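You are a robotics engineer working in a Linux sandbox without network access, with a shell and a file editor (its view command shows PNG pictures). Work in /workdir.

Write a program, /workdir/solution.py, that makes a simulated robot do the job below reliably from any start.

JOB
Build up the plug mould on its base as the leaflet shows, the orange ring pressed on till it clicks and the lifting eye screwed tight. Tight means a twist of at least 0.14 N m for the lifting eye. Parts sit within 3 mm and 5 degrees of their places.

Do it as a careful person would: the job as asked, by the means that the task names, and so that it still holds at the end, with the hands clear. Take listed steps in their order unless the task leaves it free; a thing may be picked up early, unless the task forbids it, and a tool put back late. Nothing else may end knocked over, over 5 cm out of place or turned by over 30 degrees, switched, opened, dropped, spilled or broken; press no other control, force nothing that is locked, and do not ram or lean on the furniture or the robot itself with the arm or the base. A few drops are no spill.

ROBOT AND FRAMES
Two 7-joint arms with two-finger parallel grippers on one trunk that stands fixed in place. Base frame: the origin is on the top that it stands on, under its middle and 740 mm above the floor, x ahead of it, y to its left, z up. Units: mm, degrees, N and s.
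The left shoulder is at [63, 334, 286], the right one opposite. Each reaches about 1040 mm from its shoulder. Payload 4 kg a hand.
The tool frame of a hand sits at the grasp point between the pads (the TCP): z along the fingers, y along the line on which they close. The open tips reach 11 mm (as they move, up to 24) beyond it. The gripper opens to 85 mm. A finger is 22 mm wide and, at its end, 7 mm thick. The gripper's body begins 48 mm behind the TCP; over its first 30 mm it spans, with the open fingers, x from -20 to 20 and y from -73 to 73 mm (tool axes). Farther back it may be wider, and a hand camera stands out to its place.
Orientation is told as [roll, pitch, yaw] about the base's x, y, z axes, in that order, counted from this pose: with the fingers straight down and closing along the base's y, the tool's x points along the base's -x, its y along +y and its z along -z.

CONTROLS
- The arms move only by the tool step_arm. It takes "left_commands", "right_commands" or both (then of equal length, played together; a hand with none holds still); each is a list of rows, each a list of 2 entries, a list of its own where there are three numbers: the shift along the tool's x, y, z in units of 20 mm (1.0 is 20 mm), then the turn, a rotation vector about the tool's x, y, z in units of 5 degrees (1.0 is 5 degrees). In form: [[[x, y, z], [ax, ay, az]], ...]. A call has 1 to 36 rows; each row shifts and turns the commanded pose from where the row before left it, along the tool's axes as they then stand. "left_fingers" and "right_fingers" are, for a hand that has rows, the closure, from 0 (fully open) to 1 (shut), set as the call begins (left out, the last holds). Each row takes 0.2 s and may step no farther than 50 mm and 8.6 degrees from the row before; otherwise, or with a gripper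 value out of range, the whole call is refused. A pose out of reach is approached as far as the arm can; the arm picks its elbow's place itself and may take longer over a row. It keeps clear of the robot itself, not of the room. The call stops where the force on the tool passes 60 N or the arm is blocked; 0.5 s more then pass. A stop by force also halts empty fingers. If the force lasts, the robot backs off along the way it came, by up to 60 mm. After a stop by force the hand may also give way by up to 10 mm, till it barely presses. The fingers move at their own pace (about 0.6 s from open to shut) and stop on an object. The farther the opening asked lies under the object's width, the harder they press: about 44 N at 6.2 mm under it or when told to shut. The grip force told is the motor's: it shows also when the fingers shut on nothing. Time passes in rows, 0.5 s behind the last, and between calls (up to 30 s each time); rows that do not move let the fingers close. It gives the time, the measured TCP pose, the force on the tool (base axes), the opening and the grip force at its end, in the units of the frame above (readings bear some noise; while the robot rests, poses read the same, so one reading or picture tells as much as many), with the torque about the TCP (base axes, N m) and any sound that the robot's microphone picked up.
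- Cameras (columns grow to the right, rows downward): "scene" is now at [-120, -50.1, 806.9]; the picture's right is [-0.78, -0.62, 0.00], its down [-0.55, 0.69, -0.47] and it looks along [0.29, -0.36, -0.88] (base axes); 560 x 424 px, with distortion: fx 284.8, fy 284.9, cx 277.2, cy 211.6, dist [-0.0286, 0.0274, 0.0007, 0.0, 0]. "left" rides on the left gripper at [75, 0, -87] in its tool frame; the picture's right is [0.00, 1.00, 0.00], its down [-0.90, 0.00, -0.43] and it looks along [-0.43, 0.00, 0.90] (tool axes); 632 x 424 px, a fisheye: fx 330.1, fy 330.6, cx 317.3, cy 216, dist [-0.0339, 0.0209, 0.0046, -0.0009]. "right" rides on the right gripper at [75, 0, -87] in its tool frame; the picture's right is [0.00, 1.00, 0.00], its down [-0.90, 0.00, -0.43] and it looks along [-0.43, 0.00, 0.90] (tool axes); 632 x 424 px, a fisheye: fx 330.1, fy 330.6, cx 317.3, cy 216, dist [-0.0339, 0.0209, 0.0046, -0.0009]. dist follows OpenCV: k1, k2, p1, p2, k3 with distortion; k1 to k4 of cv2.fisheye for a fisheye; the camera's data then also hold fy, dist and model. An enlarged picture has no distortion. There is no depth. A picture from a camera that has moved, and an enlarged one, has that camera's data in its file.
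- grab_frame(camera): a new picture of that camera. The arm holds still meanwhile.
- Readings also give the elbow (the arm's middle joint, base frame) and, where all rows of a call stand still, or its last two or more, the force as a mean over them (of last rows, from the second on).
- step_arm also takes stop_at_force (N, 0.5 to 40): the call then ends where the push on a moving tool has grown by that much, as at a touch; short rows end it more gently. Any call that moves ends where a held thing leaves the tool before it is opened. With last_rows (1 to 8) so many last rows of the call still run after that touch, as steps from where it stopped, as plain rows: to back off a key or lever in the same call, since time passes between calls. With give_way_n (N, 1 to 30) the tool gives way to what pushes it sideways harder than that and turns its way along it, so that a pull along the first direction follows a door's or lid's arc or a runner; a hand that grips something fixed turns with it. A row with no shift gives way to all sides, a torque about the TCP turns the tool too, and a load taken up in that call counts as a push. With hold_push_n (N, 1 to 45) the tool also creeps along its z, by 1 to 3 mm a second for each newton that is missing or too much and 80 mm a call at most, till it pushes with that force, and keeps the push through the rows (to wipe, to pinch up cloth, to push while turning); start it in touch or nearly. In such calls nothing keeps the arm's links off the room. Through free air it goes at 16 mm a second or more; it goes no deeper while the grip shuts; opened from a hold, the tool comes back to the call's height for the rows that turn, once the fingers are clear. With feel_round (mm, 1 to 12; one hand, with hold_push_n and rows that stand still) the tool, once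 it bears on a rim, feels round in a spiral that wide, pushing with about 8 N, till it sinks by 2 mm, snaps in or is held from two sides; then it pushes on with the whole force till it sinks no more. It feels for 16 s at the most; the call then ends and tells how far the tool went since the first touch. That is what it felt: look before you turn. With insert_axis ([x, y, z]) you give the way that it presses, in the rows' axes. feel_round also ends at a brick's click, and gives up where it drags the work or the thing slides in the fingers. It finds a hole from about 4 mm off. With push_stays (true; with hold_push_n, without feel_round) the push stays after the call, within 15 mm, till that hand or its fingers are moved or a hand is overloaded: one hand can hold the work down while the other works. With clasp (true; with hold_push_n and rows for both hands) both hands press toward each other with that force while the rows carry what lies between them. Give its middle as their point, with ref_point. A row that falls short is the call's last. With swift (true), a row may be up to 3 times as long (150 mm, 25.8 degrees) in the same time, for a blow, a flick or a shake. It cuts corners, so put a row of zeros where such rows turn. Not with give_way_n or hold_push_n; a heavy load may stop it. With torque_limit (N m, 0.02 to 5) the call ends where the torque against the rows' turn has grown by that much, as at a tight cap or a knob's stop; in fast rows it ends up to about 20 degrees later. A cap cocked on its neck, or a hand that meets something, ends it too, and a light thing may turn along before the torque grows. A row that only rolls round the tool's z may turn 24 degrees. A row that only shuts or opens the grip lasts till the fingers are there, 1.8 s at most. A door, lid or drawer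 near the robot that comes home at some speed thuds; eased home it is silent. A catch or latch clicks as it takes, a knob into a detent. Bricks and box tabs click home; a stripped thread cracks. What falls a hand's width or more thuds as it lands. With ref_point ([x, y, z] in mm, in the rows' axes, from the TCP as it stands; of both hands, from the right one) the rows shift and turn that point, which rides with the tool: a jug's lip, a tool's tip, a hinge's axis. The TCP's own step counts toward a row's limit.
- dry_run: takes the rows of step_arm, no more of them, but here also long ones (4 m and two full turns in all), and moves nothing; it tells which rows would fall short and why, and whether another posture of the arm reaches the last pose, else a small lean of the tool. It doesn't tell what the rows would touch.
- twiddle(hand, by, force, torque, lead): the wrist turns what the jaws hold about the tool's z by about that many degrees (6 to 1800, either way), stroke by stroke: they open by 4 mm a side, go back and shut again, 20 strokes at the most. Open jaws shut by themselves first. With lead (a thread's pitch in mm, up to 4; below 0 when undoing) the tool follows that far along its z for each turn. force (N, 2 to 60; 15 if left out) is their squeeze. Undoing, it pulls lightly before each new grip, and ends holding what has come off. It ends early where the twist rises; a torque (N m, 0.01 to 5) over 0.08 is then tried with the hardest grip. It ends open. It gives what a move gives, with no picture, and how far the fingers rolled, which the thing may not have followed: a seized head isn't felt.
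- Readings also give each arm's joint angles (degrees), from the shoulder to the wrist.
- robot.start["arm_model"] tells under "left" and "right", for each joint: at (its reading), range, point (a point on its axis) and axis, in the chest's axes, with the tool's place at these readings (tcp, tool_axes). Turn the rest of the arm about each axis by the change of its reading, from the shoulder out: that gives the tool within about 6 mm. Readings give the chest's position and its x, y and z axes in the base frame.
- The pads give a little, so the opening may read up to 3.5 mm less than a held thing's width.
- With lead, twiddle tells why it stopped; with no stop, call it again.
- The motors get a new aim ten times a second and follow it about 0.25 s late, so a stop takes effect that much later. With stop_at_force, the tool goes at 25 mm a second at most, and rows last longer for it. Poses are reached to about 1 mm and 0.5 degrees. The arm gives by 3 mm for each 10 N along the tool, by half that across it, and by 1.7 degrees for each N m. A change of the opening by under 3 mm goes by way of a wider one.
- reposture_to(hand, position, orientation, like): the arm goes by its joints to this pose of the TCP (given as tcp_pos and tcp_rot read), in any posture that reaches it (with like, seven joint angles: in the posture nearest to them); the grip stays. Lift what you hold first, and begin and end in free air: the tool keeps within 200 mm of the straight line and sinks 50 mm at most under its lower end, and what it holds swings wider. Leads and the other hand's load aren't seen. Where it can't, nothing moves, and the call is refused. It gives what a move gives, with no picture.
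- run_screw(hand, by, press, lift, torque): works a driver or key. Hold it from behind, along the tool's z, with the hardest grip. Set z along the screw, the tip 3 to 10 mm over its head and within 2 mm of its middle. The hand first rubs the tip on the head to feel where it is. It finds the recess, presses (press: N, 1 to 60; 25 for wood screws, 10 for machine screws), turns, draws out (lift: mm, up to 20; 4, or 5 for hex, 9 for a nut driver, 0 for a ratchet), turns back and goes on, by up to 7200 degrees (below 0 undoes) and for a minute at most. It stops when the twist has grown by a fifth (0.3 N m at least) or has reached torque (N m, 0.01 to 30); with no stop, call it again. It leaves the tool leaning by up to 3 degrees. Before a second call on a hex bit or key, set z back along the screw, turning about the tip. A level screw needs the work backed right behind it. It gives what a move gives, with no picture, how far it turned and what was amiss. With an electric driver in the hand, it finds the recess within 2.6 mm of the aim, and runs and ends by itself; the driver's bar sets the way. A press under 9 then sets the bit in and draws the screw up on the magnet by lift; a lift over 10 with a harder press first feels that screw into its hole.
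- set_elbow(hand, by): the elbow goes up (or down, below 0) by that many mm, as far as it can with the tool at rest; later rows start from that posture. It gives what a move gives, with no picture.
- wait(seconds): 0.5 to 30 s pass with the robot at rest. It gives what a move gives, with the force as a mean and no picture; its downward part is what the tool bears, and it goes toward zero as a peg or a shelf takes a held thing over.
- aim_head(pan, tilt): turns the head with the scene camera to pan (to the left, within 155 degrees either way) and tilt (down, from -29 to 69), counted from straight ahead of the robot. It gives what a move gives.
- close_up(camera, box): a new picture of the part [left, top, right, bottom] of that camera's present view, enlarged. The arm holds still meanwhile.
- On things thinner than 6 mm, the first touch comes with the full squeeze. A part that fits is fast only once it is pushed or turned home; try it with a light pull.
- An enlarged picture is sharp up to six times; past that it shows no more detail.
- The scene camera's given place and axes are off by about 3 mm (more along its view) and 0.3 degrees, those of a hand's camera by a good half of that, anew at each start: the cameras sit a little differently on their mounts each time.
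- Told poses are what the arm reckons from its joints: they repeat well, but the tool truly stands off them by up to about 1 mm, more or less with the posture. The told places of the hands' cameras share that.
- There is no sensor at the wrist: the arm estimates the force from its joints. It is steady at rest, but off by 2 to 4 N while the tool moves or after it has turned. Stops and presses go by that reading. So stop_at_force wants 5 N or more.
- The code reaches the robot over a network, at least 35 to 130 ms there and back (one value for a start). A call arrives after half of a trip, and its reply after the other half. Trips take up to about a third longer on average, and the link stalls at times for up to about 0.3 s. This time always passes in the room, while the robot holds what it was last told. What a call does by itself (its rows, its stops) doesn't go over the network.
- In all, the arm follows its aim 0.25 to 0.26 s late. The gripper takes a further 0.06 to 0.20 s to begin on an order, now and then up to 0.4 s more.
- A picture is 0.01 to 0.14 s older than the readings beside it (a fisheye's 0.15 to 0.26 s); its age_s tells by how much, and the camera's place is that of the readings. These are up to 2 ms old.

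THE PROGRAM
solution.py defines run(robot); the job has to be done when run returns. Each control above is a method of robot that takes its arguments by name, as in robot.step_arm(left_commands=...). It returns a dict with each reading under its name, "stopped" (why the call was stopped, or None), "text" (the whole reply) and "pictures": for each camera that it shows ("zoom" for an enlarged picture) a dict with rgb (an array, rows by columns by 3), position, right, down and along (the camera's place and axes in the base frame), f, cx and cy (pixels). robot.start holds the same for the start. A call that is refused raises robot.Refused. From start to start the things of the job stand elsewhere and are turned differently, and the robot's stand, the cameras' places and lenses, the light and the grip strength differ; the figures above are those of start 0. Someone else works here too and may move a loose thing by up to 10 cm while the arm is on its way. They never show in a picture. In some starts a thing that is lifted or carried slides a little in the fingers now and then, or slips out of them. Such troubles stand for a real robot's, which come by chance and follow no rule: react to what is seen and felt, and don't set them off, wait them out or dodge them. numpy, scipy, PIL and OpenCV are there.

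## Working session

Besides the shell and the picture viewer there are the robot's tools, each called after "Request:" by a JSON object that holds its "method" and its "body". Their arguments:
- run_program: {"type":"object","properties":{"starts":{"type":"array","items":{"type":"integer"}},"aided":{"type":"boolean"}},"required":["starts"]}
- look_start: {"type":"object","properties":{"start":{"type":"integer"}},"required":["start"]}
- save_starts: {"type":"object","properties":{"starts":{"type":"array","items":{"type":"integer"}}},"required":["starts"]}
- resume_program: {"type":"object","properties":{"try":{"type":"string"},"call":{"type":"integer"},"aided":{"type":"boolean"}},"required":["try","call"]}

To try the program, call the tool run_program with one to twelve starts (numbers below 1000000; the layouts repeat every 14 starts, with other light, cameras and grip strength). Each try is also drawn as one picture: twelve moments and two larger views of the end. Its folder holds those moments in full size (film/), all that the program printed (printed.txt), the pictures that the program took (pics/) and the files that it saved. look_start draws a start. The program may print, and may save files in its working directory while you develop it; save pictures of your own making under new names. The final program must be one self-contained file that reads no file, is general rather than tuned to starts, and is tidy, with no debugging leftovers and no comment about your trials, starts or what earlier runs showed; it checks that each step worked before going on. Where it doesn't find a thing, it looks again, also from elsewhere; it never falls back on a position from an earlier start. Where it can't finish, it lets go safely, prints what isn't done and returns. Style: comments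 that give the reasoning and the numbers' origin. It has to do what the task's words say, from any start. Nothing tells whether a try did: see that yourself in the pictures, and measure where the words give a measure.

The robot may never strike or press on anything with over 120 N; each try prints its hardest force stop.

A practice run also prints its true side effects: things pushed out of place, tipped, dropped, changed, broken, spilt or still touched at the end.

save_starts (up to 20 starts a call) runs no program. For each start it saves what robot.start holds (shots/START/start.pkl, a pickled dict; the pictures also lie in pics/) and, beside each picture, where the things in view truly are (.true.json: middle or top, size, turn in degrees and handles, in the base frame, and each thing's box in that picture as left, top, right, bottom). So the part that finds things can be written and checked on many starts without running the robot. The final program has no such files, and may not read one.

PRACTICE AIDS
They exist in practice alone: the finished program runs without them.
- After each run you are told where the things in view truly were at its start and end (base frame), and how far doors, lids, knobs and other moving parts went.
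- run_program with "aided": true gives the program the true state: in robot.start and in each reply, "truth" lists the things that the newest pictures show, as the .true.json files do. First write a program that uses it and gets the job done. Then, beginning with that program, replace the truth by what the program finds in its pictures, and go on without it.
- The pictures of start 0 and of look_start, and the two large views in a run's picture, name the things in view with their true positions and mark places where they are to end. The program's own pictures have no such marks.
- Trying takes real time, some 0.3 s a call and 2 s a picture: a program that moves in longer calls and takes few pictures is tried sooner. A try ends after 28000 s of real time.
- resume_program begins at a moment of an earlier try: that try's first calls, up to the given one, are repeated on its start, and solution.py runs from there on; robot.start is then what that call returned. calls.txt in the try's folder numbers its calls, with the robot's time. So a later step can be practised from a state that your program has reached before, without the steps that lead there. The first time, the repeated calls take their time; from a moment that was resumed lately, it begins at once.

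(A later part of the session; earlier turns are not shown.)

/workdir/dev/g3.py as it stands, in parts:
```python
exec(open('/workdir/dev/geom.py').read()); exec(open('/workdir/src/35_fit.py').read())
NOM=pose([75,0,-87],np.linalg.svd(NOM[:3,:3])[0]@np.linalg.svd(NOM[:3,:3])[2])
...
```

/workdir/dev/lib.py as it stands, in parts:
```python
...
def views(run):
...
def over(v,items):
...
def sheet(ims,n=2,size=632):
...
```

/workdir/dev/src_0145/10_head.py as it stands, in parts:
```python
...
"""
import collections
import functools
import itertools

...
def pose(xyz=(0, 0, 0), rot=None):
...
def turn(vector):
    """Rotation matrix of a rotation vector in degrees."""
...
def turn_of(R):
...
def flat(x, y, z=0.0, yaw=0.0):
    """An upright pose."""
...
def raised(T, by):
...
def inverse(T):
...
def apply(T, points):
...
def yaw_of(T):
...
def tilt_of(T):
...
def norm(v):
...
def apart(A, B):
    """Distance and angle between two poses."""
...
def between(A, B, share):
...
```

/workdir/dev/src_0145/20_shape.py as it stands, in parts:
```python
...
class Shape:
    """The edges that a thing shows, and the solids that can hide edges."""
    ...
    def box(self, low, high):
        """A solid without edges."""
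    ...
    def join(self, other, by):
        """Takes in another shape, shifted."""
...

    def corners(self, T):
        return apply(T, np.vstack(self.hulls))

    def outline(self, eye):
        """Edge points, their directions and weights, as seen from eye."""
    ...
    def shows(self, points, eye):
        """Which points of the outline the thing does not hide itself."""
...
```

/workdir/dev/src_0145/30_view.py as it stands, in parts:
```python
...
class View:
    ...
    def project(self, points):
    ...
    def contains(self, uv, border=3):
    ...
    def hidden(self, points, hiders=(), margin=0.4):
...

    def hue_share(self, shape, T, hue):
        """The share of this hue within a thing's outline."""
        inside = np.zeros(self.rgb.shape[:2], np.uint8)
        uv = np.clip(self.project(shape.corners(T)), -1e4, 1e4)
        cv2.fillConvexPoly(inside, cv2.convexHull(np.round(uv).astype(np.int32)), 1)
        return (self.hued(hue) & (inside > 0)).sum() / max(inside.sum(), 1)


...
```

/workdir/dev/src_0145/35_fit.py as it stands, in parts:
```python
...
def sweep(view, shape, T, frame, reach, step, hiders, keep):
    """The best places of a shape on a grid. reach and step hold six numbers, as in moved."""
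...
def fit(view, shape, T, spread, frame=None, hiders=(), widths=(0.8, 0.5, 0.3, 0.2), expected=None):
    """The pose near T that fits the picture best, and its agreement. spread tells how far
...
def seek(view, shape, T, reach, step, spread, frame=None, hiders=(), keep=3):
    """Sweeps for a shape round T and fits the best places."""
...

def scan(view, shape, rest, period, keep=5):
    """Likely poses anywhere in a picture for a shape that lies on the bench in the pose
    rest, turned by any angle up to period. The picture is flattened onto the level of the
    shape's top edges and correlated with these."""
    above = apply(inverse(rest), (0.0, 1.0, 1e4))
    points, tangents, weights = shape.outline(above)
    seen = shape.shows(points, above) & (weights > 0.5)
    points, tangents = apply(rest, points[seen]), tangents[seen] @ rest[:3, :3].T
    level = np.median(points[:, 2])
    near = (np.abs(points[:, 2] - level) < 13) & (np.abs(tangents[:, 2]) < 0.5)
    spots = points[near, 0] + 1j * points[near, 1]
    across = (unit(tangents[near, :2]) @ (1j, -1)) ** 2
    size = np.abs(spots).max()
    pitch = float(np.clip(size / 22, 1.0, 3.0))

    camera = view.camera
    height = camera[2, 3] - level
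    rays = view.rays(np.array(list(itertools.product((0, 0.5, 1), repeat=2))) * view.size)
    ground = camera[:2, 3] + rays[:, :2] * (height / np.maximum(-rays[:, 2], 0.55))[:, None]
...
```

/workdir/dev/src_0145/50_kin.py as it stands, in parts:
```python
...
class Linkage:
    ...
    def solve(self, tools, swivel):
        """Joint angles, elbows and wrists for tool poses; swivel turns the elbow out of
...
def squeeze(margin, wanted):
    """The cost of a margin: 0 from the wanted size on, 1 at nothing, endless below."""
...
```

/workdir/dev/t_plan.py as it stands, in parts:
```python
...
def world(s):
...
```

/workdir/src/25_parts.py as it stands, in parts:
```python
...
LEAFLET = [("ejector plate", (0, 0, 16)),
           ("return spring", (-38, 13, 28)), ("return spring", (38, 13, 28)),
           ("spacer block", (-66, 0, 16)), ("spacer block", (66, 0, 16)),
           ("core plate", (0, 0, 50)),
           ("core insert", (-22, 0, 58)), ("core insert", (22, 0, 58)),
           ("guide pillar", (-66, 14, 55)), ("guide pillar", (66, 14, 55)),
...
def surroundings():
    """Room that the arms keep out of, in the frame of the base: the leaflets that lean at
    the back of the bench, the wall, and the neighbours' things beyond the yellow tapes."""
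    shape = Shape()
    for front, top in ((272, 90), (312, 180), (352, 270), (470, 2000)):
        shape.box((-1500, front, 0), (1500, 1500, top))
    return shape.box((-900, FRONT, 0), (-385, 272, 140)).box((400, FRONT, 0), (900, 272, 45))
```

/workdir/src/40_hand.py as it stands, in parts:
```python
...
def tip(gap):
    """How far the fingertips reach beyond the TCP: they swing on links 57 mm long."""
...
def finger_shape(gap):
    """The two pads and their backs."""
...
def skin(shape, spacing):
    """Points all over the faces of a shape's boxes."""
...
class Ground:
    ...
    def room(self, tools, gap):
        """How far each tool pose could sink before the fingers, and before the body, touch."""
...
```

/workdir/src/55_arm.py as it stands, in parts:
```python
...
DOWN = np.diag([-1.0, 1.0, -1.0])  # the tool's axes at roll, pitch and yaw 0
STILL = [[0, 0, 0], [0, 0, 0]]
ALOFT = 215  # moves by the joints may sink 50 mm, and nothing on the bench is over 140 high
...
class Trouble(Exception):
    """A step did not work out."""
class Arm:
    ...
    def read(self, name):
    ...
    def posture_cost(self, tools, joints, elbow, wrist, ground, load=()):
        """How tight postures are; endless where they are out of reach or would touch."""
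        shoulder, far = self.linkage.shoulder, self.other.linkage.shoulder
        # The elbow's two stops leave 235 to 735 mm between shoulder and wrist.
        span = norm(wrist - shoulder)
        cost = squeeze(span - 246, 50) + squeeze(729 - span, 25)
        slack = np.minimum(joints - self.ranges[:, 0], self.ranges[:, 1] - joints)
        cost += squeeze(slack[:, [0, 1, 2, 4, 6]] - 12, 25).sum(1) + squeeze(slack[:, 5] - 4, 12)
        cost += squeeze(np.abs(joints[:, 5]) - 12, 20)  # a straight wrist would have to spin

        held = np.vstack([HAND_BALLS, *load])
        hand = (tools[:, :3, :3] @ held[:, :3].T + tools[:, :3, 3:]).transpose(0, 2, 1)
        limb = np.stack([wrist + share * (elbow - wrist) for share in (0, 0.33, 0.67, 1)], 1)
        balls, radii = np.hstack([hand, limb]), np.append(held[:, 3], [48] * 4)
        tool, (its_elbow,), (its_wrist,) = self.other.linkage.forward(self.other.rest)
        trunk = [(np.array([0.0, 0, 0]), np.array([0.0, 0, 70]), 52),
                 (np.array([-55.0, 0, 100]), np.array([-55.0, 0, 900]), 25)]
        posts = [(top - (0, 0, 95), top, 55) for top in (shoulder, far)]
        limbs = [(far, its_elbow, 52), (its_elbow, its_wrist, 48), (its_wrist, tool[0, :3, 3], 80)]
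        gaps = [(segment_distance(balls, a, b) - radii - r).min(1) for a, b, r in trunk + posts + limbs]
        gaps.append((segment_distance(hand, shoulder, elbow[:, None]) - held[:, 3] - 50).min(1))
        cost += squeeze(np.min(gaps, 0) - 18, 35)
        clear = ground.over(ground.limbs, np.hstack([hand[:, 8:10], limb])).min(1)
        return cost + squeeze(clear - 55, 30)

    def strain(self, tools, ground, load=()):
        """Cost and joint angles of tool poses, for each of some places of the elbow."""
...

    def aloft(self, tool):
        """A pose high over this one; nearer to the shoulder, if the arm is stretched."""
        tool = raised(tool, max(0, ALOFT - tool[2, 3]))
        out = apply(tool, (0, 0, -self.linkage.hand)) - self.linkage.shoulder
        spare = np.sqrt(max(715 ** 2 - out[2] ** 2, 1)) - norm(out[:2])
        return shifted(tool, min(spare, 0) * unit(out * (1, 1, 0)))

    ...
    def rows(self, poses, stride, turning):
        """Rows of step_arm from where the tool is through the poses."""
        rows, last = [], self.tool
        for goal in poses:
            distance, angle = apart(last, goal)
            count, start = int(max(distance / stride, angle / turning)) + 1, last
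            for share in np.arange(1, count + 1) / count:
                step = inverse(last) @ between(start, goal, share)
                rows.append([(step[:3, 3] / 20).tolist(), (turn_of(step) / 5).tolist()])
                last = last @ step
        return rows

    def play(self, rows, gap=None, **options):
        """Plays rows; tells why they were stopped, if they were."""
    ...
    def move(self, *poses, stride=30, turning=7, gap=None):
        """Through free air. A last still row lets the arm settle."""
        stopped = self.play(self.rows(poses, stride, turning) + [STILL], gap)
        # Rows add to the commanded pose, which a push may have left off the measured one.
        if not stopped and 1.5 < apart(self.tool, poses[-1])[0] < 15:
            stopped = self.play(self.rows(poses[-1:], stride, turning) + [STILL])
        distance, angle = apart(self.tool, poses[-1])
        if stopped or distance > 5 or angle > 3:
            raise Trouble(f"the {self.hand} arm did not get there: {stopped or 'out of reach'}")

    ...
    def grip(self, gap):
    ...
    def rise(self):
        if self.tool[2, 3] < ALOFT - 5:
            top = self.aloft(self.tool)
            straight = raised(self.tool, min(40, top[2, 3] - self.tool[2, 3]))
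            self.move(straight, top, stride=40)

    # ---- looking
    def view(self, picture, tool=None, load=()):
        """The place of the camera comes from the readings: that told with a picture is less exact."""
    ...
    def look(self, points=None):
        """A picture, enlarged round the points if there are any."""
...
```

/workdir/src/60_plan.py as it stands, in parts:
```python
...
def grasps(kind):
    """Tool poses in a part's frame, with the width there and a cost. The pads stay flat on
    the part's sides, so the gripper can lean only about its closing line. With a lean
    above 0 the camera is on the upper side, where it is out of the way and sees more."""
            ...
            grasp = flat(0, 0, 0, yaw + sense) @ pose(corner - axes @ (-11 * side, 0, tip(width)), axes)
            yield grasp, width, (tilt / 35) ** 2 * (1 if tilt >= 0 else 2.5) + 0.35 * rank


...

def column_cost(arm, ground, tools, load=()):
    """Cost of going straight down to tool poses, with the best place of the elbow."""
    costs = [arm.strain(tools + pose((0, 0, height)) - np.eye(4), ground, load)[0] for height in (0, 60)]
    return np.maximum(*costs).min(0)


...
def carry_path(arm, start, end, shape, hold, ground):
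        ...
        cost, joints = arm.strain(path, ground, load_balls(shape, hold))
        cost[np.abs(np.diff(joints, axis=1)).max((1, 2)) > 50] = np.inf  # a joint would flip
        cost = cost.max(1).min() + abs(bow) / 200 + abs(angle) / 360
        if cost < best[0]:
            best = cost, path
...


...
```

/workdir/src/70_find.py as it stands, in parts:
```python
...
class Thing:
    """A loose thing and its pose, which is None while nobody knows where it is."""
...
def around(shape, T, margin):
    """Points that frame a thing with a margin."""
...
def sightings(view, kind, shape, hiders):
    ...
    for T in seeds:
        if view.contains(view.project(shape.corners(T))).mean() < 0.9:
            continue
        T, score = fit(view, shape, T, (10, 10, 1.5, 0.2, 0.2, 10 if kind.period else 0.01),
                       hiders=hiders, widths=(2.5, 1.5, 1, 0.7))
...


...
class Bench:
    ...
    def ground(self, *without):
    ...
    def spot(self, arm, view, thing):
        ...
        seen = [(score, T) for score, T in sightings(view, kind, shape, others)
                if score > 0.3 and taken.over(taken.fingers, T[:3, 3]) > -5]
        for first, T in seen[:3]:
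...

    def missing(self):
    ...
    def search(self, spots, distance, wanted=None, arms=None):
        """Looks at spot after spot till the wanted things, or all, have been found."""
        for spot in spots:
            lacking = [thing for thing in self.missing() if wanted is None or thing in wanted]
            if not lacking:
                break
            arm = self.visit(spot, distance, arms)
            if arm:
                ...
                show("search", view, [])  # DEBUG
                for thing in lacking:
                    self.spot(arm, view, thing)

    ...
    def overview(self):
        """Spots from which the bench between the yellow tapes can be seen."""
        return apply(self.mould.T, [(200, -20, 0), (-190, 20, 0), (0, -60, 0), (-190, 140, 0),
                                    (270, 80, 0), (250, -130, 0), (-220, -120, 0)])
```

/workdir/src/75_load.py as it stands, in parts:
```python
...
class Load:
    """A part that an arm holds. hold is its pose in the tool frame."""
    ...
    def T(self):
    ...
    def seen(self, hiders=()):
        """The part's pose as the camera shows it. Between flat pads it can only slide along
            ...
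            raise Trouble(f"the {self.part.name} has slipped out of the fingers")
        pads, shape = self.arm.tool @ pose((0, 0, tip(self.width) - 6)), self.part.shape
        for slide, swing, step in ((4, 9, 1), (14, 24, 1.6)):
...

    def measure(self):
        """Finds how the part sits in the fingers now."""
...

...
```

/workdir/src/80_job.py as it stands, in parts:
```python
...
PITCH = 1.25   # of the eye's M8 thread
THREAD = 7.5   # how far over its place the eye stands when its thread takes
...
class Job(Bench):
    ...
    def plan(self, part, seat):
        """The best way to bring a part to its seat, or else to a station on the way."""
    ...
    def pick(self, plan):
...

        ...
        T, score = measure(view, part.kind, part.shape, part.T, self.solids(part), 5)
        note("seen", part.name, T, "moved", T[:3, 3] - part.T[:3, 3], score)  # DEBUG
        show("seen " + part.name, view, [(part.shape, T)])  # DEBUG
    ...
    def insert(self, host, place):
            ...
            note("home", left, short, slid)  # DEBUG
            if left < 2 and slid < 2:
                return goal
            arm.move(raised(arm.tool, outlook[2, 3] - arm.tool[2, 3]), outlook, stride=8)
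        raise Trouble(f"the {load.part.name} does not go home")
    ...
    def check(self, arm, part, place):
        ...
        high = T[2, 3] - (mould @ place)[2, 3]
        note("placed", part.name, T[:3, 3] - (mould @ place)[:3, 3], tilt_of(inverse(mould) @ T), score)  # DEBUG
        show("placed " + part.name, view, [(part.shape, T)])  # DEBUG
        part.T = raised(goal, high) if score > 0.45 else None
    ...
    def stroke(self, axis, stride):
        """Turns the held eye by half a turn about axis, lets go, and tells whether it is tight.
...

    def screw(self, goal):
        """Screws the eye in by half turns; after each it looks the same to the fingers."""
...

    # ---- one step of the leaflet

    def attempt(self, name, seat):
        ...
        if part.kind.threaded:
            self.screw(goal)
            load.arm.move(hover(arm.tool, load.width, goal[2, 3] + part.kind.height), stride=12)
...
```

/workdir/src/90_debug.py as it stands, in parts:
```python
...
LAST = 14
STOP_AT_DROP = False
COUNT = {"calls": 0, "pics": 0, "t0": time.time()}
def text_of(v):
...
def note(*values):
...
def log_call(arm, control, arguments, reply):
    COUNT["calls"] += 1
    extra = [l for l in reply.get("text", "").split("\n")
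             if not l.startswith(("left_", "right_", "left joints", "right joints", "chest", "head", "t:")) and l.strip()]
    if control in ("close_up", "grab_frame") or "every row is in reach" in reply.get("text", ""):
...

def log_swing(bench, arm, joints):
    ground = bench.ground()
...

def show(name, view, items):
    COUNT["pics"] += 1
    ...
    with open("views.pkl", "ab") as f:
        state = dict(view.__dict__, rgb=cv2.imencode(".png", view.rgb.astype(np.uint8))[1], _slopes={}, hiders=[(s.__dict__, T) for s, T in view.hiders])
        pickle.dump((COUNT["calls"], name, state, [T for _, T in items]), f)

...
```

```bash
cd /workdir; cat > dev/t_l2.py <<'E'
__name__='x'
exec(open('/workdir/dev/t_plan.py').read())
job=world(2); part=next(p for p in job.parts if p.name=='cavity plate')
for name,seat in LEAFLET[:10]:
    p=next(p for p in job.parts if p.name==name); job.parts.remove(p); job.racked.pop(p,None); job.mould.shape.join(p.shape,np.array(seat,float))
g=job.ground(part); ga=job.ground(); print(text_of(part.T))
for grasp,w,c in grasps(part.kind):
    if c-((np.degrees(np.arcsin(grasp[2,0]))/35)**2*(1 if grasp[2,0]>=0 else 2.5))>.1: continue
    t=part.T@grasp; out='tilt %3.0f yaw %4.0f hand %s'%(np.degrees(np.arcsin(grasp[2,0])),yaw_of(t@pose(rot=DOWN)),text_of([x[0] for x in ga.room(t[None],w+12)]))
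    for arm in job.arms:
        j,e,wr,sp=arm.linkage.solve(t[None],0)
        out+=' | %s span %.0f J %s c %s'%(arm.hand[0],sp[0],np.round(j[0]).astype(int),text_of([arm.strain(raised(t,h)[None],g)[0].min() for h in (0,60)]))
    print(out)
E
python3 dev/t_l2.py
```

```text
<41.0 -503.0 0.0 yaw 69.0 tilt 0.0>
tilt -44 yaw   69 hand [5.22 -44.80] | l span 1046 J [ 95  92   0   0  14 130  20] c [inf inf] | r span 395 J [-105   50    0  117   -5   57   -2] c [0.33 0.00]
tilt -37 yaw   69 hand [5.46 -38.63] | l span 1017 J [ 95  91   0   0  12 124  20] c [inf inf] | r span 364 J [-104   46    0  123   -6   48   -2] c [0.01 0.00]
tilt -30 yaw   69 hand [5.67 -33.17] | l span 985 J [ 94  89   0   0   9 119  19] c [inf inf] | r span 331 J [-103   41    0  129   -6   40   -2] c [0.00 0.00]
tilt -23 yaw   69 hand [5.84 -28.52] | l span 952 J [ 94  88   0   0   7 113  19] c [inf inf] | r span 297 J [-102   37    0  135   -7   31   -2] c [0.00 0.00]
tilt -16 yaw   69 hand [5.96 -2.15] | l span 917 J [ 93  88   0   0   5 107  19] c [inf inf] | r span 262 J [-101   34    0  141   -8   21   -2] c [0.77 0.14]
tilt  -8 yaw   69 hand [6.05 22.26] | l span 876 J [ 92  87   0   0   3 100  19] c [inf inf] | r span 222 J [-99  32   0 149 -13   7   1] c [inf inf]
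tilt   0 yaw   69 hand [6.08 23.08] | l span 834 J [91 87  0  0  0 93 20] c [inf inf] | r span 180 J [ -96   32    0  157 -180    9  165] c [inf inf]
tilt   8 yaw   69 hand [6.05 22.26] | l span 793 J [90 87  0  0 -3 86 21] c [inf inf] | r span 139 J [-91  38   0 166 175  31 165] c [inf inf]
tilt  16 yaw   69 hand [5.96 20.63] | l span 752 J [89 87  0  0 -6 78 22] c [inf inf] | r span 99 J [-82  68   0 180 172  82 153] c [inf inf]
tilt  23 yaw   69 hand [5.84 18.56] | l span 717 J [ 88  77   0  26 -11  56  27] c [inf inf] | r span 67 J [-65  69   0 180 164  85 138] c [inf inf]
tilt  30 yaw   69 hand [5.67 15.94] | l span 685 J [ 87  71   0  43 -19  40  36] c [inf inf] | r span 46 J [-32  81   0 180 151  87 104] c [inf inf]
tilt  37 yaw   69 hand [5.46 12.80] | l span 655 J [ 86  68   0  55 -34  27  52] c [inf inf] | r span 53 J [  8 105   0 180 148  86  58] c [inf inf]
tilt  44 yaw   69 hand [5.22 9.19] | l span 629 J [ 84  67   0  63 -64  20  83] c [inf inf] | r span 80 J [ 30 119   0 180 154  83  34] c [inf inf]
tilt -44 yaw -111 hand [5.22 9.19] | l span 629 J [ 84  67   0  63 -64  20 -97] c [inf inf] | r span 80 J [  30  119    0  180  154   83 -146] c [inf inf]
tilt -37 yaw -111 hand [5.46 12.80] | l span 655 J [  86   68    0   55  -34   27 -128] c [inf inf] | r span 53 J [   8  105    0  180  148   86 -122] c [inf inf]
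tilt -30 yaw -111 hand [5.67 15.94] | l span 685 J [  87   71    0   43  -19   40 -144] c [inf inf] | r span 46 J [-32  81   0 180 151  87 -76] c [inf inf]
tilt -23 yaw -111 hand [5.84 18.56] | l span 717 J [  88   77    0   26  -11   56 -153] c [inf inf] | r span 67 J [-65  69   0 180 164  85 -42] c [inf inf]
tilt -16 yaw -111 hand [5.96 20.63] | l span 752 J [  89   87    0    0   -6   78 -158] c [inf inf] | r span 99 J [-82  68   0 180 172  82 -27] c [inf inf]
tilt  -8 yaw -111 hand [6.05 22.26] | l span 793 J [  90   87    0    0   -3   86 -159] c [inf inf] | r span 139 J [-91  38   0 166 175  31 -15] c [inf inf]
tilt   0 yaw -111 hand [6.08 23.08] | l span 834 J [  91   87    0    0    0   93 -160] c [inf inf] | r span 180 J [ -96   32    0  157 -180    9  -15] c [inf inf]
tilt   8 yaw -111 hand [6.05 22.26] | l span 876 J [  92   87    0    0    3  100 -161] c [inf inf] | r span 222 J [ -99   32    0  149  -13    7 -179] c [inf inf]
tilt  16 yaw -111 hand [5.96 -2.15] | l span 917 J [  93   88    0    0    5  107 -161] c [inf inf] | r span 262 J [-101   34    0  141   -8   21  178] c [1.00 0.72]
tilt  23 yaw -111 hand [5.84 -28.52] | l span 952 J [  94   88    0    0    7  113 -161] c [inf inf] | r span 297 J [-102   37    0  135   -7   31  178] c [0.57 0.76]
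tilt  30 yaw -111 hand [5.67 -33.17] | l span 985 J [  94   89    0    0    9  119 -161] c [inf inf] | r span 331 J [-103   41    0  129   -6   40  178] c [0.75 0.76]
tilt  37 yaw -111 hand [5.46 -38.63] | l span 1017 J [  95   91    0    0   12  124 -160] c [inf inf] | r span 364 J [-104   46    0  123   -6   48  178] c [0.77 0.80]
tilt  44 yaw -111 hand [5.22 -44.80] | l span 1046 J [  95   92    0    0   14  130 -160] c [inf inf] | r span 395 J [-105   50    0  117   -5   57  178] c [1.26 0.87]
```

```bash
cd /workdir; cp -r src dev/src_0215; python3 - <<'E'
import re
def sub(f,a,b,n=1):
    s=open('src/'+f).read(); assert s.count(a)>=1,(f,a); assert n==0 or s.count(a)==n,(f,a,s.count(a)); open('src/'+f,'w').write(s.replace(a,b))
# rows
sub('55_arm.py','''                step = inverse(last) @ between(start, goal, share)
                rows.append([(step[:3, 3] / 20).tolist(), (turn_of(step) / 5).tolist()])
                last = last @ step
''','''                here, last = last, between(start, goal, share)
                step = inverse(here) @ last
                rows.append([(step[:3, 3] / 20).tolist(), (turn_of(step) / 5).tolist()])
''')
sub('55_arm.py','''        if not stopped and 1.5 < apart(self.tool, poses[-1])[0] < 15:
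            stopped = self.play(self.rows(poses[-1:], stride, turning) + [STILL])
        distance, angle = apart(self.tool, poses[-1])
''','''        if not stopped and apart(self.tool, poses[-1])[0] > 5:  # it may just be late
            note("late", self.tool[:3, 3] - poses[-1][:3, 3], self.read("contact_force"))  # DEBUG
            stopped = self.play([STILL] * 3)
            note("late", self.tool[:3, 3] - poses[-1][:3, 3], self.read("contact_force"))  # DEBUG
        if not stopped and 1.5 < apart(self.tool, poses[-1])[0] < 25:
            stopped = self.play(self.rows(poses[-1:], stride, turning) + [STILL])
        distance, angle = apart(self.tool, poses[-1])
''')
sub('55_arm.py','squeeze(729 - span, 25)','squeeze(733 - span, 29)')
sub('55_arm.py','''    def aloft(self, tool):
        """A pose high over this one; nearer to the shoulder, if the arm is stretched."""
        tool = raised(tool, max(0, ALOFT - tool[2, 3]))
''','''    def aloft(self, tool, most=ALOFT):
        """A pose high over this one; nearer to the shoulder, if the arm is stretched."""
        tool = raised(tool, np.clip(ALOFT - tool[2, 3], 0, most))
''')
sub('55_arm.py','''            top = self.aloft(self.tool)
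            straight = raised(self.tool, min(40, top[2, 3] - self.tool[2, 3]))
            self.move(straight, top, stride=40)
''','''            self.move(self.aloft(self.tool, 40), self.aloft(self.tool), stride=40)
''')
sub('55_arm.py','np.sqrt(max(715 ** 2','np.sqrt(max(720 ** 2')
# surroundings
sub('25_parts.py','''    for front, top in ((272, 90), (312, 180), (352, 270), (470, 2000)):
        shape.box((-1500, front, 0), (1500, 1500, top))
''','''    for z in range(0, 270, 30):
        shape.box((-1500, 274 + 0.43 * z, 0), (1500, 1500, z + 30))
    shape.box((-1500, 470, 0), (1500, 1500, 2000))
''')
# columns
sub('60_plan.py','''def column_cost(arm, ground, tools, load=()):
    """Cost of going straight down to tool poses, with the best place of the elbow."""
    costs = [arm.strain(tools + pose((0, 0, height)) - np.eye(4), ground, load)[0] for height in (0, 60)]
''','''def column_cost(arm, ground, tools):
    """Cost of going straight down to tool poses, with the best place of the elbow."""
    costs = [arm.strain(tools + pose((0, 0, height)) - np.eye(4), ground)[0] for height in (0, 48)]
''')
# scan level
sub('35_fit.py','''    seen = shape.shows(points, above) & (weights > 0.5)
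    points, tangents = apply(rest, points[seen]), tangents[seen] @ rest[:3, :3].T
    level = np.median(points[:, 2])
    near = (np.abs(points[:, 2] - level) < 13) & (np.abs(tangents[:, 2]) < 0.5)
''','''    seen = shape.shows(points, above) & (weights > 0.5) & (np.abs(tangents @ rest[2, :3]) < 0.5)
    points, tangents = apply(rest, points[seen]), tangents[seen] @ rest[:3, :3].T
    level = np.median(points[norm(points[:, :2]) > 0.85 * norm(points[:, :2]).max(), 2])
    near = np.abs(points[:, 2] - level) < 13
''')
sub('35_fit.py',"shape's top edges and correlated","shape's outer edges and correlated")
# visible share
sub('70_find.py','''        if view.contains(view.project(shape.corners(T))).mean() < 0.9:
            continue
''','''        corners = apply(T, skin(Shape().box(*np.sort(shape.corners(np.eye(4)), 0)[[0, -1]]), 30))
        if (view.contains(view.project(corners)) & ~view.hidden(corners)).mean() < 0.7:
            continue
''')
sub('70_find.py','''            lacking = [thing for thing in self.missing() if wanted is None or thing in wanted]
            if not lacking:
                break
''','''            if not set(self.missing()) & set(wanted or self.missing()):
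                break
''')
sub('70_find.py','for thing in lacking:','for thing in self.missing():')
sub('70_find.py','''        return apply(self.mould.T, [(200, -20, 0), (-190, 20, 0), (0, -60, 0), (-190, 140, 0),
                                    (270, 80, 0), (250, -130, 0), (-220, -120, 0)])''','''        return apply(self.mould.T, [(190, 30, 0), (-190, 20, 0), (0, -60, 0), (170, 150, 0), (-170, 150, 0),
                                    (250, -120, 0), (-220, -120, 0), (320, 50, 0), (0, 150, 0)])''')
sub('70_find.py','if score > 0.3 and taken','if score > 0.25 and taken')
# debug truth
sub('90_debug.py','''    COUNT["calls"] += 1
''','''    COUNT["calls"] += 1
    COUNT["truth"] = reply.get("truth")
''')
sub('90_debug.py','''hiders=[(s.__dict__, T) for s, T in view.hiders])''','''truth=COUNT.get("truth"), hiders=[(s.__dict__, T) for s, T in view.hiders])''')
sub('90_debug.py','''def log_swing(''','''def true_off(part, T):
    things = COUNT.get("truth") or []
    things = things.get("things", []) if isinstance(things, dict) else things
    middle = apply(T, (0, 0, part.kind.height / 2))
    near = sorted((t for t in things if t["name"] == part.name), key=lambda t: norm(np.array(t["centre"]) - middle))
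    return "TRUE %s tilt %s (%.0f)" % (text_of(np.array(near[0]["centre"]) - middle), near[0].get("tilt"), tilt_of(T)) if near else ""


def log_swing(''')
E
grep -n "in_air\|def fit\|def seek" src/*.py
```

```text
src/35_fit.py:88:def fit(view, shape, T, spread, frame=None, hiders=(), widths=(0.8, 0.5, 0.3, 0.2), expected=None):
src/35_fit.py:100:def seek(view, shape, T, reach, step, spread, frame=None, hiders=(), keep=3):
src/80_job.py:311:    def fit_on(self, name, seat):
```

```bash
cd /workdir; cat > dev/ed.py <<'E'
def sub(f,a,b,n=1):
    s=open('/workdir/src/'+f).read(); assert s.count(a)>=1,(f,a); assert n==0 or s.count(a)==n,(f,a,s.count(a)); open('/workdir/src/'+f,'w').write(s.replace(a,b))
def cut(f,a,b,new):
    "replace from the start of a up to the start of b"
    s=open('/workdir/src/'+f).read(); assert s.count(a)==1,(f,a,s.count(a)); i=s.index(a); j=s.index(b,i+1) if b else len(s); open('/workdir/src/'+f,'w').write(s[:i]+new+s[j:])
E
python3 - <<'E'
exec(open('dev/ed.py').read())
sub('10_head.py','import collections\n','import collections\nimport copy\n')
sub('20_shape.py','''    def corners(self, T):''','''    def lifted(self):
        """The shape in the air, where its lower edges show as well as the upper ones."""
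        shape = copy.copy(self)
        shape.weights = np.ones(len(self.weights))
        return shape

    def corners(self, T):''')
cut('30_view.py','    def hue_share(','\n\nHUES','''    def covered(self, shape, T):
        """Which pixels lie within a thing's outline."""
        inside = np.zeros(self.rgb.shape[:2], np.uint8)
        uv = np.clip(self.project(shape.corners(T)), -1e4, 1e4)
        return cv2.fillConvexPoly(inside, cv2.convexHull(np.round(uv).astype(np.int32)), 1) > 0

    def hue_share(self, shape, T, hue):
        """The share of this hue within a thing's outline."""
        inside = self.covered(shape, T)
        return (self.hued(hue) & inside).sum() / max(inside.sum(), 1)
''')
cut('35_fit.py','def seek(','\n\ndef scan','''def seek(view, shape, T, reach, step, spread, frame=None, hiders=(), keep=3, merit=lambda T: 0):
    """Sweeps for a shape round T and fits the best places. merit adds to a place's score
    what else speaks for it."""
    frame = pose(T[:3, 3]) if frame is None else frame
    widths = (0.8 * step[0], 0.5, 0.3, 0.2)
    fits = [fit(view, shape, place, spread, frame, hiders, widths, T)
            for place in [T, *sweep(view, shape, T, frame, reach, step, hiders, keep)]]
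    return max(fits, key=lambda f: f[1] + merit(f[0]))
''')
cut('75_load.py','        pads, shape =','    def measure','''        arm, was, hue, shape = self.arm, self.T, self.part.kind.hue, self.part.shape.lifted()
        pads = arm.tool @ pose((0, 0, tip(self.width) - 6))
        # Right beside the pads, their edges would be taken for the part's.
        hiders = [*hiders, (finger_shape(arm.gap - 2.5), arm.tool)]

        def merit(T):
            """A small slide is likelier, and the hue tells a spring's last coil from the others."""
            slide = norm(shape.corners(T) - shape.corners(was)).max()
            inside = view.covered(shape, T)
            return 1.5 * (inside & hued).sum() / (inside | hued).sum() - 0.02 * min(slide, 6)

        for slide, swing, step in ((4, 9, 1), (14, 24, 1.6)):
            view = arm.look(around(shape, was, 4 + slide))
            hued = view.hued(hue) if hue else False
            T, score = seek(view, shape, was, (slide, 0, slide, 0, swing, 0),
                            (step, 1, step, 1, 1.5 * step, 1),
                            (slide / 2, 0.25, slide / 2, 0.25, swing / 2, 0.25), pads, hiders, 5, merit)
            show("held " + self.part.name, view, [(shape, T)], was)  # DEBUG
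            note("held", self.part.name, (inverse(self.arm.tool) @ T - self.hold)[:3, 3], turn_of(inverse(self.arm.tool) @ T @ inverse(self.hold))[1], score, self.arm.gap, true_off(self.part, was))  # DEBUG
            if score > 0.6:
                break
        return T, score, view.camera[:3, 3]

''')
sub('90_debug.py','def show(name, view, items):','def show(name, view, items, *more):')
sub('90_debug.py','[T for _, T in items]), f)','[T for _, T in items] + list(more)), f)')
E
python3 build.py; cat > dev/t_held.py <<'E'
"""re-run the held fit on stored views: t_held.py RUN [regex]"""
exec(open('/workdir/dev/lib.py').read())
import re
note=lambda *a:None; show=lambda *a:None
V=views(sys.argv[1]); log=open(sorted(glob.glob('/workdir/runs/%s*'%sys.argv[1]))[-1]+'/log.txt').read(); ims=[]
for (n,name),(v,Ts) in V.items():
    if not name.startswith('held') or not re.search(sys.argv[2] if len(sys.argv)>2 else '',name): continue
    m=re.search(r'#%d held [a-z ]+\[(.*?)\] (\S+) (\S+) (\S+)(.*)'%n,log); d=np.array(m[1].split(),float); a=float(m[2]); gap=float(m[4])
    hold=inverse(v.tool)@Ts[0]; prior=inverse(v.tool)@Ts[1] if len(Ts)>1 else pose(hold[:3,3]-d,turn((0,-a,0))@hold[:3,:3])
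    class A: tool=v.tool; look=lambda s,p:v
    A.gap=gap; part=Thing(name[5:]); L=Load(A(),part,min((g[1] for g in part.kind.grips),key=lambda w:abs(w-gap)),prior)
    T,s,_=L.seen(); h=inverse(v.tool)@T
    print(n,name[5:],'was',m[1],m[2],m[3],'| now',text_of((h-prior)[:3,3]),'%.1f %.2f'%(turn_of(h@inverse(prior))[1],s),m[5]); ims.append(over(v,[(part.shape,T)]))
sheet(ims[:16],4,316)
E
python3 dev/t_held.py 024_start13
```

```text
2005 lines
35 ejector plate was 0.07 0.05 0.31 0.33 0.87 | now [0.05 0.06 0.31] 0.3 0.86 
54 ejector plate was 0.22 -0.03 -0.48 0.09 0.83 | now [0.25 -0.04 -0.57] 0.1 0.81 
58 ejector plate was 0.09 -0.01 -0.12 0.01 0.84 | now [0.12 -0.01 -0.26] -0.0 0.70 
75 return spring was -5.61 0.04 4.34 -6.32 0.72 | now [-10.39 0.26 15.48] 9.2 0.54 
79 return spring was -4.19 0.03 5.78 -2.74 0.82 | now [1.51 -0.14 -0.85] -1.7 0.32 
98 return spring was -0.28 0.21 0.03 -0.62 0.66 | now [0.00 0.18 -0.34] -0.7 0.64 
115 return spring was -2.75 0.02 -1.33 -10.42 0.68 | now [-2.72 0.09 4.66] 5.0 0.62 
120 return spring was -0.42 0.01 -0.13 -2.19 0.71 | now [-0.17 0.03 -0.51] -2.3 0.67 
122 return spring was -0.19 0.03 -0.34 -2.04 0.66 | now [0.00 0.06 -0.72] -2.3 0.63 
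129 return spring was -0.52 -0.04 0.16 -2.55 0.77 | now [0.10 0.01 -0.66] -2.7 0.73 
146 spacer block was -0.26 -0.03 0.32 0.71 0.81 | now [-0.45 -0.01 0.38] 0.5 0.81 
150 spacer block was -0.05 0.03 -0.02 -0.13 0.76 | now [-0.21 0.04 0.03] -0.3 0.70 
167 spacer block was -0.35 -0.03 0.07 0.55 0.95 | now [-0.39 0.02 -0.04] 0.3 0.94 
171 spacer block was 0.22 0.05 0.03 0.33 0.89 | now [0.36 0.07 -0.12] 0.4 0.64 
188 core plate was 1.08 -0.01 0.22 0.62 0.64 | now [1.14 -0.00 0.10] 0.5 0.61 
206 core plate was -0.18 -0.02 0.29 0.45 0.71 | now [-0.16 -0.00 0.32] 0.5 0.67 
210 core plate was -0.04 -0.06 0.04 -0.05 0.69 | now [-0.02 -0.05 0.01] -0.1 0.62 
227 core insert was 0.14 0.02 0.43 0.09 0.74 | now [0.16 0.02 0.41] 0.1 0.71 
231 core insert was -0.09 -0.01 -0.15 -0.44 0.73 | now [0.11 -0.03 -0.30] -0.2 0.62 
247 core insert was -0.02 0.02 0.54 0.08 0.77 | now [0.04 0.02 0.45] 0.1 0.74 
251 core insert was 0.03 -0.01 -0.13 -0.10 0.77 | now [-0.26 0.01 0.09] -0.4 0.63 
267 guide pillar was 5.13 0.04 -2.24 5.57 0.70 | now [-0.22 0.12 0.08] 0.2 0.64 
272 guide pillar was 2.27 -0.01 -1.31 2.07 0.78 | now [2.30 0.06 -1.41] 2.0 0.76 
274 guide pillar was 1.24 0.06 -0.80 1.06 0.73 | now [-4.85 0.12 1.36] -5.7 0.65 
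281 guide pillar was 0.83 -0.09 -0.90 0.47 0.77 | now [-9.18 -0.05 2.51] -10.7 0.72 
284 guide pillar was 1.61 -0.10 -0.98 2.17 0.75 | now [-4.74 -0.06 1.74] -4.4 0.69 
291 guide pillar was 0.82 -0.03 -1.00 0.66 0.75 | now [-9.86 0.01 3.04] -10.9 0.69 
296 guide pillar was 1.35 -0.07 -1.17 2.53 0.77 | now [-3.64 -0.02 1.82] -1.7 0.72 
301 guide pillar was 0.45 -0.04 -0.77 -0.85 0.80 | now [3.40 0.25 -1.25] 3.2 0.80 
303 guide pillar was 0.95 -0.04 -0.36 0.35 0.77 | now [-5.41 0.03 2.08] -6.6 0.69 
310 guide pillar was -0.56 0.02 -0.94 -1.89 0.83 | now [-0.41 0.04 -0.93] -1.6 0.69 
313 guide pillar was 0.30 -0.02 -0.95 -0.50 0.81 | now [1.71 0.01 -1.32] 1.2 0.74 
319 guide pillar was 0.02 0.01 -0.65 0.17 0.82 | now [0.06 0.04 -0.57] 0.3 0.68 
```

View /workdir/pics/sheet.png

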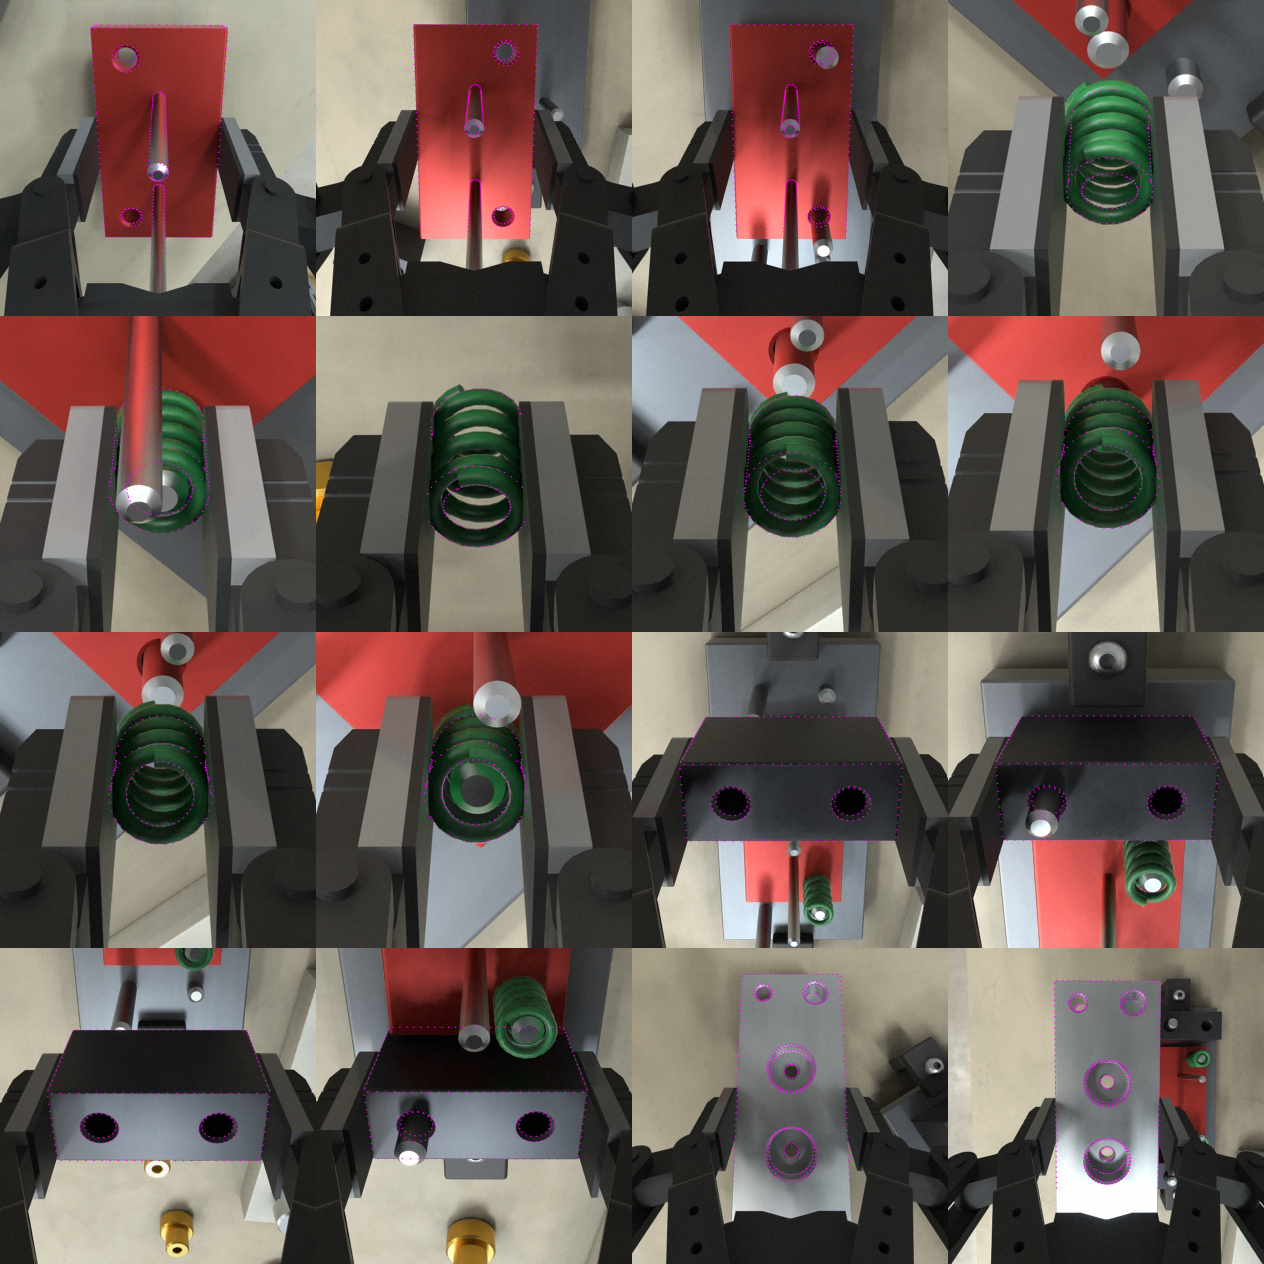

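```bash
cd /workdir; python3 - <<'E'
exec(open('dev/ed.py').read())
sub('75_load.py','''        return T, score, view.camera[:3, 3]
''','''        if self.part.kind.rough > 0.5: T, score = was, 1  # DEBUG
        return T, score, view.camera[:3, 3]
''')
sub('80_job.py','''            if left < 2 and slid < 2:
                return goal
''','''            # Well onto its guides, a part finds the rest of its way when it is let go.
            if left + slid < (3 if kind.threaded else max(3, 0.4 * kind.entry)):
                return goal
''')
cut('80_job.py','    def screw(','    # ---- one step','''    def screw(self, goal, grasp):
        """Screws the eye in by half turns; after each it looks the same to the fingers."""
        load, arm, part = self.load, self.load.arm, self.load.part
        high = THREAD
        for _ in range(20):
            tight = self.stroke(goal, 8 if high > 2 else 5)
            self.load = None
            guess = raised(goal, high - PITCH / 2) @ flat(0, 0, 0, yaw_of(inverse(goal) @ load.T))
            view = arm.look(around(part.shape, guess, 15))
            T, score = seek(view, part.shape, guess, (2, 2, 2, 0, 0, 15), (1, 1, 1, 1, 1, 3),
                            (0.7, 0.7, 2, 0.3, 0.3, 10))
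            note("eye", T[:3, 3] - goal[:3, 3], yaw_of(inverse(goal) @ T), tilt_of(T), score, true_off(part, goal))  # DEBUG
            show("eye", view, [(part.shape, T)])  # DEBUG
            if score < 0.5:
                raise Trouble("the eye is not in its hole")
            high = T[2, 3] - goal[2, 3]
            if tight:
                if high > 2.5:
                    raise Trouble("the eye has jammed in its thread")
                return
            arm.move(*(raised(goal, high) @ flat(0, 0, 0, a) @ grasp for a in range(-165, 1, 15)), turning=8)
            arm.grip(0)
            self.load = load
            load.hold = inverse(grasp)
        raise Trouble("the eye does not get tight")

''')
sub('80_job.py','self.screw(goal)','self.screw(goal, plan.grasp)')
sub('60_plan.py','''        cost[np.abs(np.diff(joints''','''        cost = np.minimum(cost, 6)  # the robot is asked about the best path in any case
        cost[np.abs(np.diff(joints''')
sub('60_plan.py','''        cost = cost.max(1).min() + abs(bow)''','''        cost = (cost.max(1) + cost.mean(1)).min() + abs(bow)''')
sub('60_plan.py','''(1 if tilt >= 0 else 2.5) + 0.35 * rank''','''(1 if tilt >= 0 else 2.5) + 0.35 * rank + (
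                3 * (kind.threaded and yaw > 0))  # on its round rim the eye could roll out of the pads''')
sub('80_job.py','''                      show("placed''' if 0 else '''tilt_of(inverse(mould) @ T), score)''','''tilt_of(inverse(mould) @ T), score, true_off(part, goal))''')
sub('80_job.py','''T[:3, 3] - part.T[:3, 3], score)''','''T[:3, 3] - part.T[:3, 3], score, true_off(part, T))''')
sub('90_debug.py','STOP_AT_DROP = False','STOP_AT_DROP = True')
E
python3 build.py; (python3 dev/t_plan.py 0 1 2 3 4 5 6 > /tmp/p1.txt & python3 dev/t_plan.py 7 8 9 10 11 12 13 > /tmp/p2.txt; wait); cat /tmp/p1.txt /tmp/p2.txt
```

```text
2008 lines
0 ejec:r-23/2.1 spri:l+30/1.8 spri:r-30/3.3 bloc:r-16/0.6 bloc:l+0/0.4 core:r-23/1.5 inse:l+16/0.3 inse:l+16/0.2 pill:l+23/0.5 pill:l-8/0.1 cavi:r-23/1.3 bush:l+16/0.3 ring:l+16/0.3 eye:l+0/1.4w8 9s
1 ejec:r-23/2.1 spri:l+30/1.8 spri:r-30/3.1 bloc:r-16/0.6 bloc:l+0/0.4 core:r+8/2.5>><312.0 -611.0 0.0 yaw -150.0 tilt 0.0> core:r+23/1.3 inse:l+16/0.3 inse:l+16/0.2 pill:l+23/0.5 pill:l-8/0.1 cavi:r-23/1.3 bush:l+16/0.3 ring:l+16/0.3 eye:l+0/1.4w8 10s
2 ejec:r+30/2.2 spri:l+30/1.8 spri:l+0/2.0 bloc:r-16/0.6 bloc:l+8/0.4 core:r+23/2.2 inse:l+16/0.3 inse:l+16/0.2 pill:l+23/0.5 pill:l-8/0.3 cavi:r-23/1.3 bush:l+16/0.3 ring:l+16/0.3 eye:l+0/1.7w8 8s
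3 ejec:r+30/2.4 spri:l+30/1.8 spri:l+8/0.2 bloc:l+16/0.2 bloc:l+0/0.0 core:r-16/1.3 inse:l+8/0.1 inse:l+8/0.1 pill:l+16/0.2 pill:l+0/0.0 cavi:r-16/1.0 bush:l+8/0.1 ring:l+8/0.1 eye:l+0/0.1w8 9s
4 ejec:r+30/2.4 spri:l+30/1.8 spri:r-30/3.0 bloc:r-16/0.6 bloc:l+0/0.4 core:r+23/1.8 inse:l+16/0.3 inse:l+16/0.2 pill:l+23/0.5 pill:l-8/0.1 cavi:r-23/1.3 bush:l+16/0.3 ring:l+16/0.3 eye:l+0/1.4w8 9s
5 ejec:l+37/1.7 spri:l+30/1.8 spri:l-8/0.7 bloc:l+16/0.2 bloc:l+0/0.0 core:r+16/2.2 inse:l+8/0.1 inse:l+8/0.1 pill:l+16/0.2 pill:l+0/0.0 cavi:r-23/2.2 bush:l+8/0.1 ring:l+8/0.1 eye:l+0/0.5w8 9s
6 ejec:r+0/0.5 spri:r-8/0.3 spri:l+23/0.5 bloc:r+0/0.0 bloc:r+0/0.0 core:r+0/0.0 inse:r+8/0.1 inse:r-8/0.1 pill:r+8/0.1 pill:r-8/0.2 cavi:r+0/0.0 bush:r-8/0.3 ring:r+8/0.1 eye:r-16/1.1w8 9s
7 ejec:r+30/2.5 spri:l+30/2.5 spri:r-30/3.7 bloc:r-16/0.6 bloc:l+0/0.4 core:r+23/2.3 inse:l+16/0.3 inse:l-8/0.4 pill:l+23/0.5 pill:l-16/1.4 cavi:r-23/1.3 bush:l+16/0.3 ring:l+16/0.3 eye:l+0/1.8w8 9s
8 ejec:l+37/1.8 spri:l-8/1.1 spri:l-16/1.4 bloc:l+8/0.3 bloc:l+0/0.0 core:r+8/2.3>><357.0 -421.0 0.0 yaw 90.0 tilt 0.0> core:l+23/0.6 inse:l+0/0.0 inse:l+0/0.0 pill:l+16/0.3 pill:l-8/0.3 cavi:r-23/4.1>><132.0 -511.0 0.0 yaw 60.0 tilt 0.0> cavi:l+30/1.6 bush:l+0/0.0 ring:l-8/0.1 eye:l+0/0.5w8 11s
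9 ejec:r+0/0.5 spri:r+8/0.2 spri:l+23/0.5 bloc:r+0/0.0 bloc:r+0/0.0 core:r+0/0.0 inse:r+8/0.1 inse:r+8/0.1 pill:r+8/0.1 pill:r-8/0.1 cavi:r+0/0.0 bush:r-8/0.3 ring:r+0/0.0 eye:r-16/0.5w8 8s
10 ejec:r-16/1.8 spri:l+8/0.2 spri:l+8/0.2 bloc:l+0/0.0 bloc:l+0/0.0 core:r-16/1.1 inse:l+0/0.0 inse:l+0/0.0 pill:l+0/0.0 pill:l+0/0.0 cavi:r+37/3.9 bush:l+8/0.1 ring:l+0/0.0 eye:l+44/4.2w8 10s
11 ejec:r+30/2.2 spri:l+30/2.1 spri:r-30/3.6 bloc:r-16/0.6 bloc:l+0/0.4 core:r-23/1.5 inse:l+16/0.3 inse:l+16/0.2 pill:l+23/0.5 pill:l-16/0.6 cavi:r-23/1.3 bush:l+16/0.3 ring:l+16/0.3 eye:l+0/1.5w8 9s
12 ejec:r+0/2.7>><357.0 -431.0 0.0 yaw 120.0 tilt 0.0> ejec:l+23/0.9 spri:l+30/1.8 spri:l+0/2.0 bloc:r-16/0.6 bloc:l+0/0.4 core:r-23/1.5 inse:l+16/0.3 inse:l+16/0.2 pill:r-16/0.5 pill:l-8/0.1 cavi:r-23/1.3 bush:l+16/0.3 ring:l+16/0.3 eye:l+0/1.6w8 10s
13 ejec:r+8/2.6>><357.0 -376.0 0.0 yaw 120.0 tilt 0.0> ejec:l+16/1.0 spri:l-8/1.2 spri:l-8/1.1 bloc:l+8/0.3 bloc:l+0/0.0 core:l+37/1.7 inse:l+0/0.0 inse:l+0/0.0 pill:l+16/0.3 pill:l-8/0.1 cavi:r-23/3.7>><132.0 -511.0 0.0 yaw 60.0 tilt 0.0> cavi:l+30/1.6 bush:l+0/0.0 ring:l-8/0.4 eye:l-8/1.2w8 11s
```

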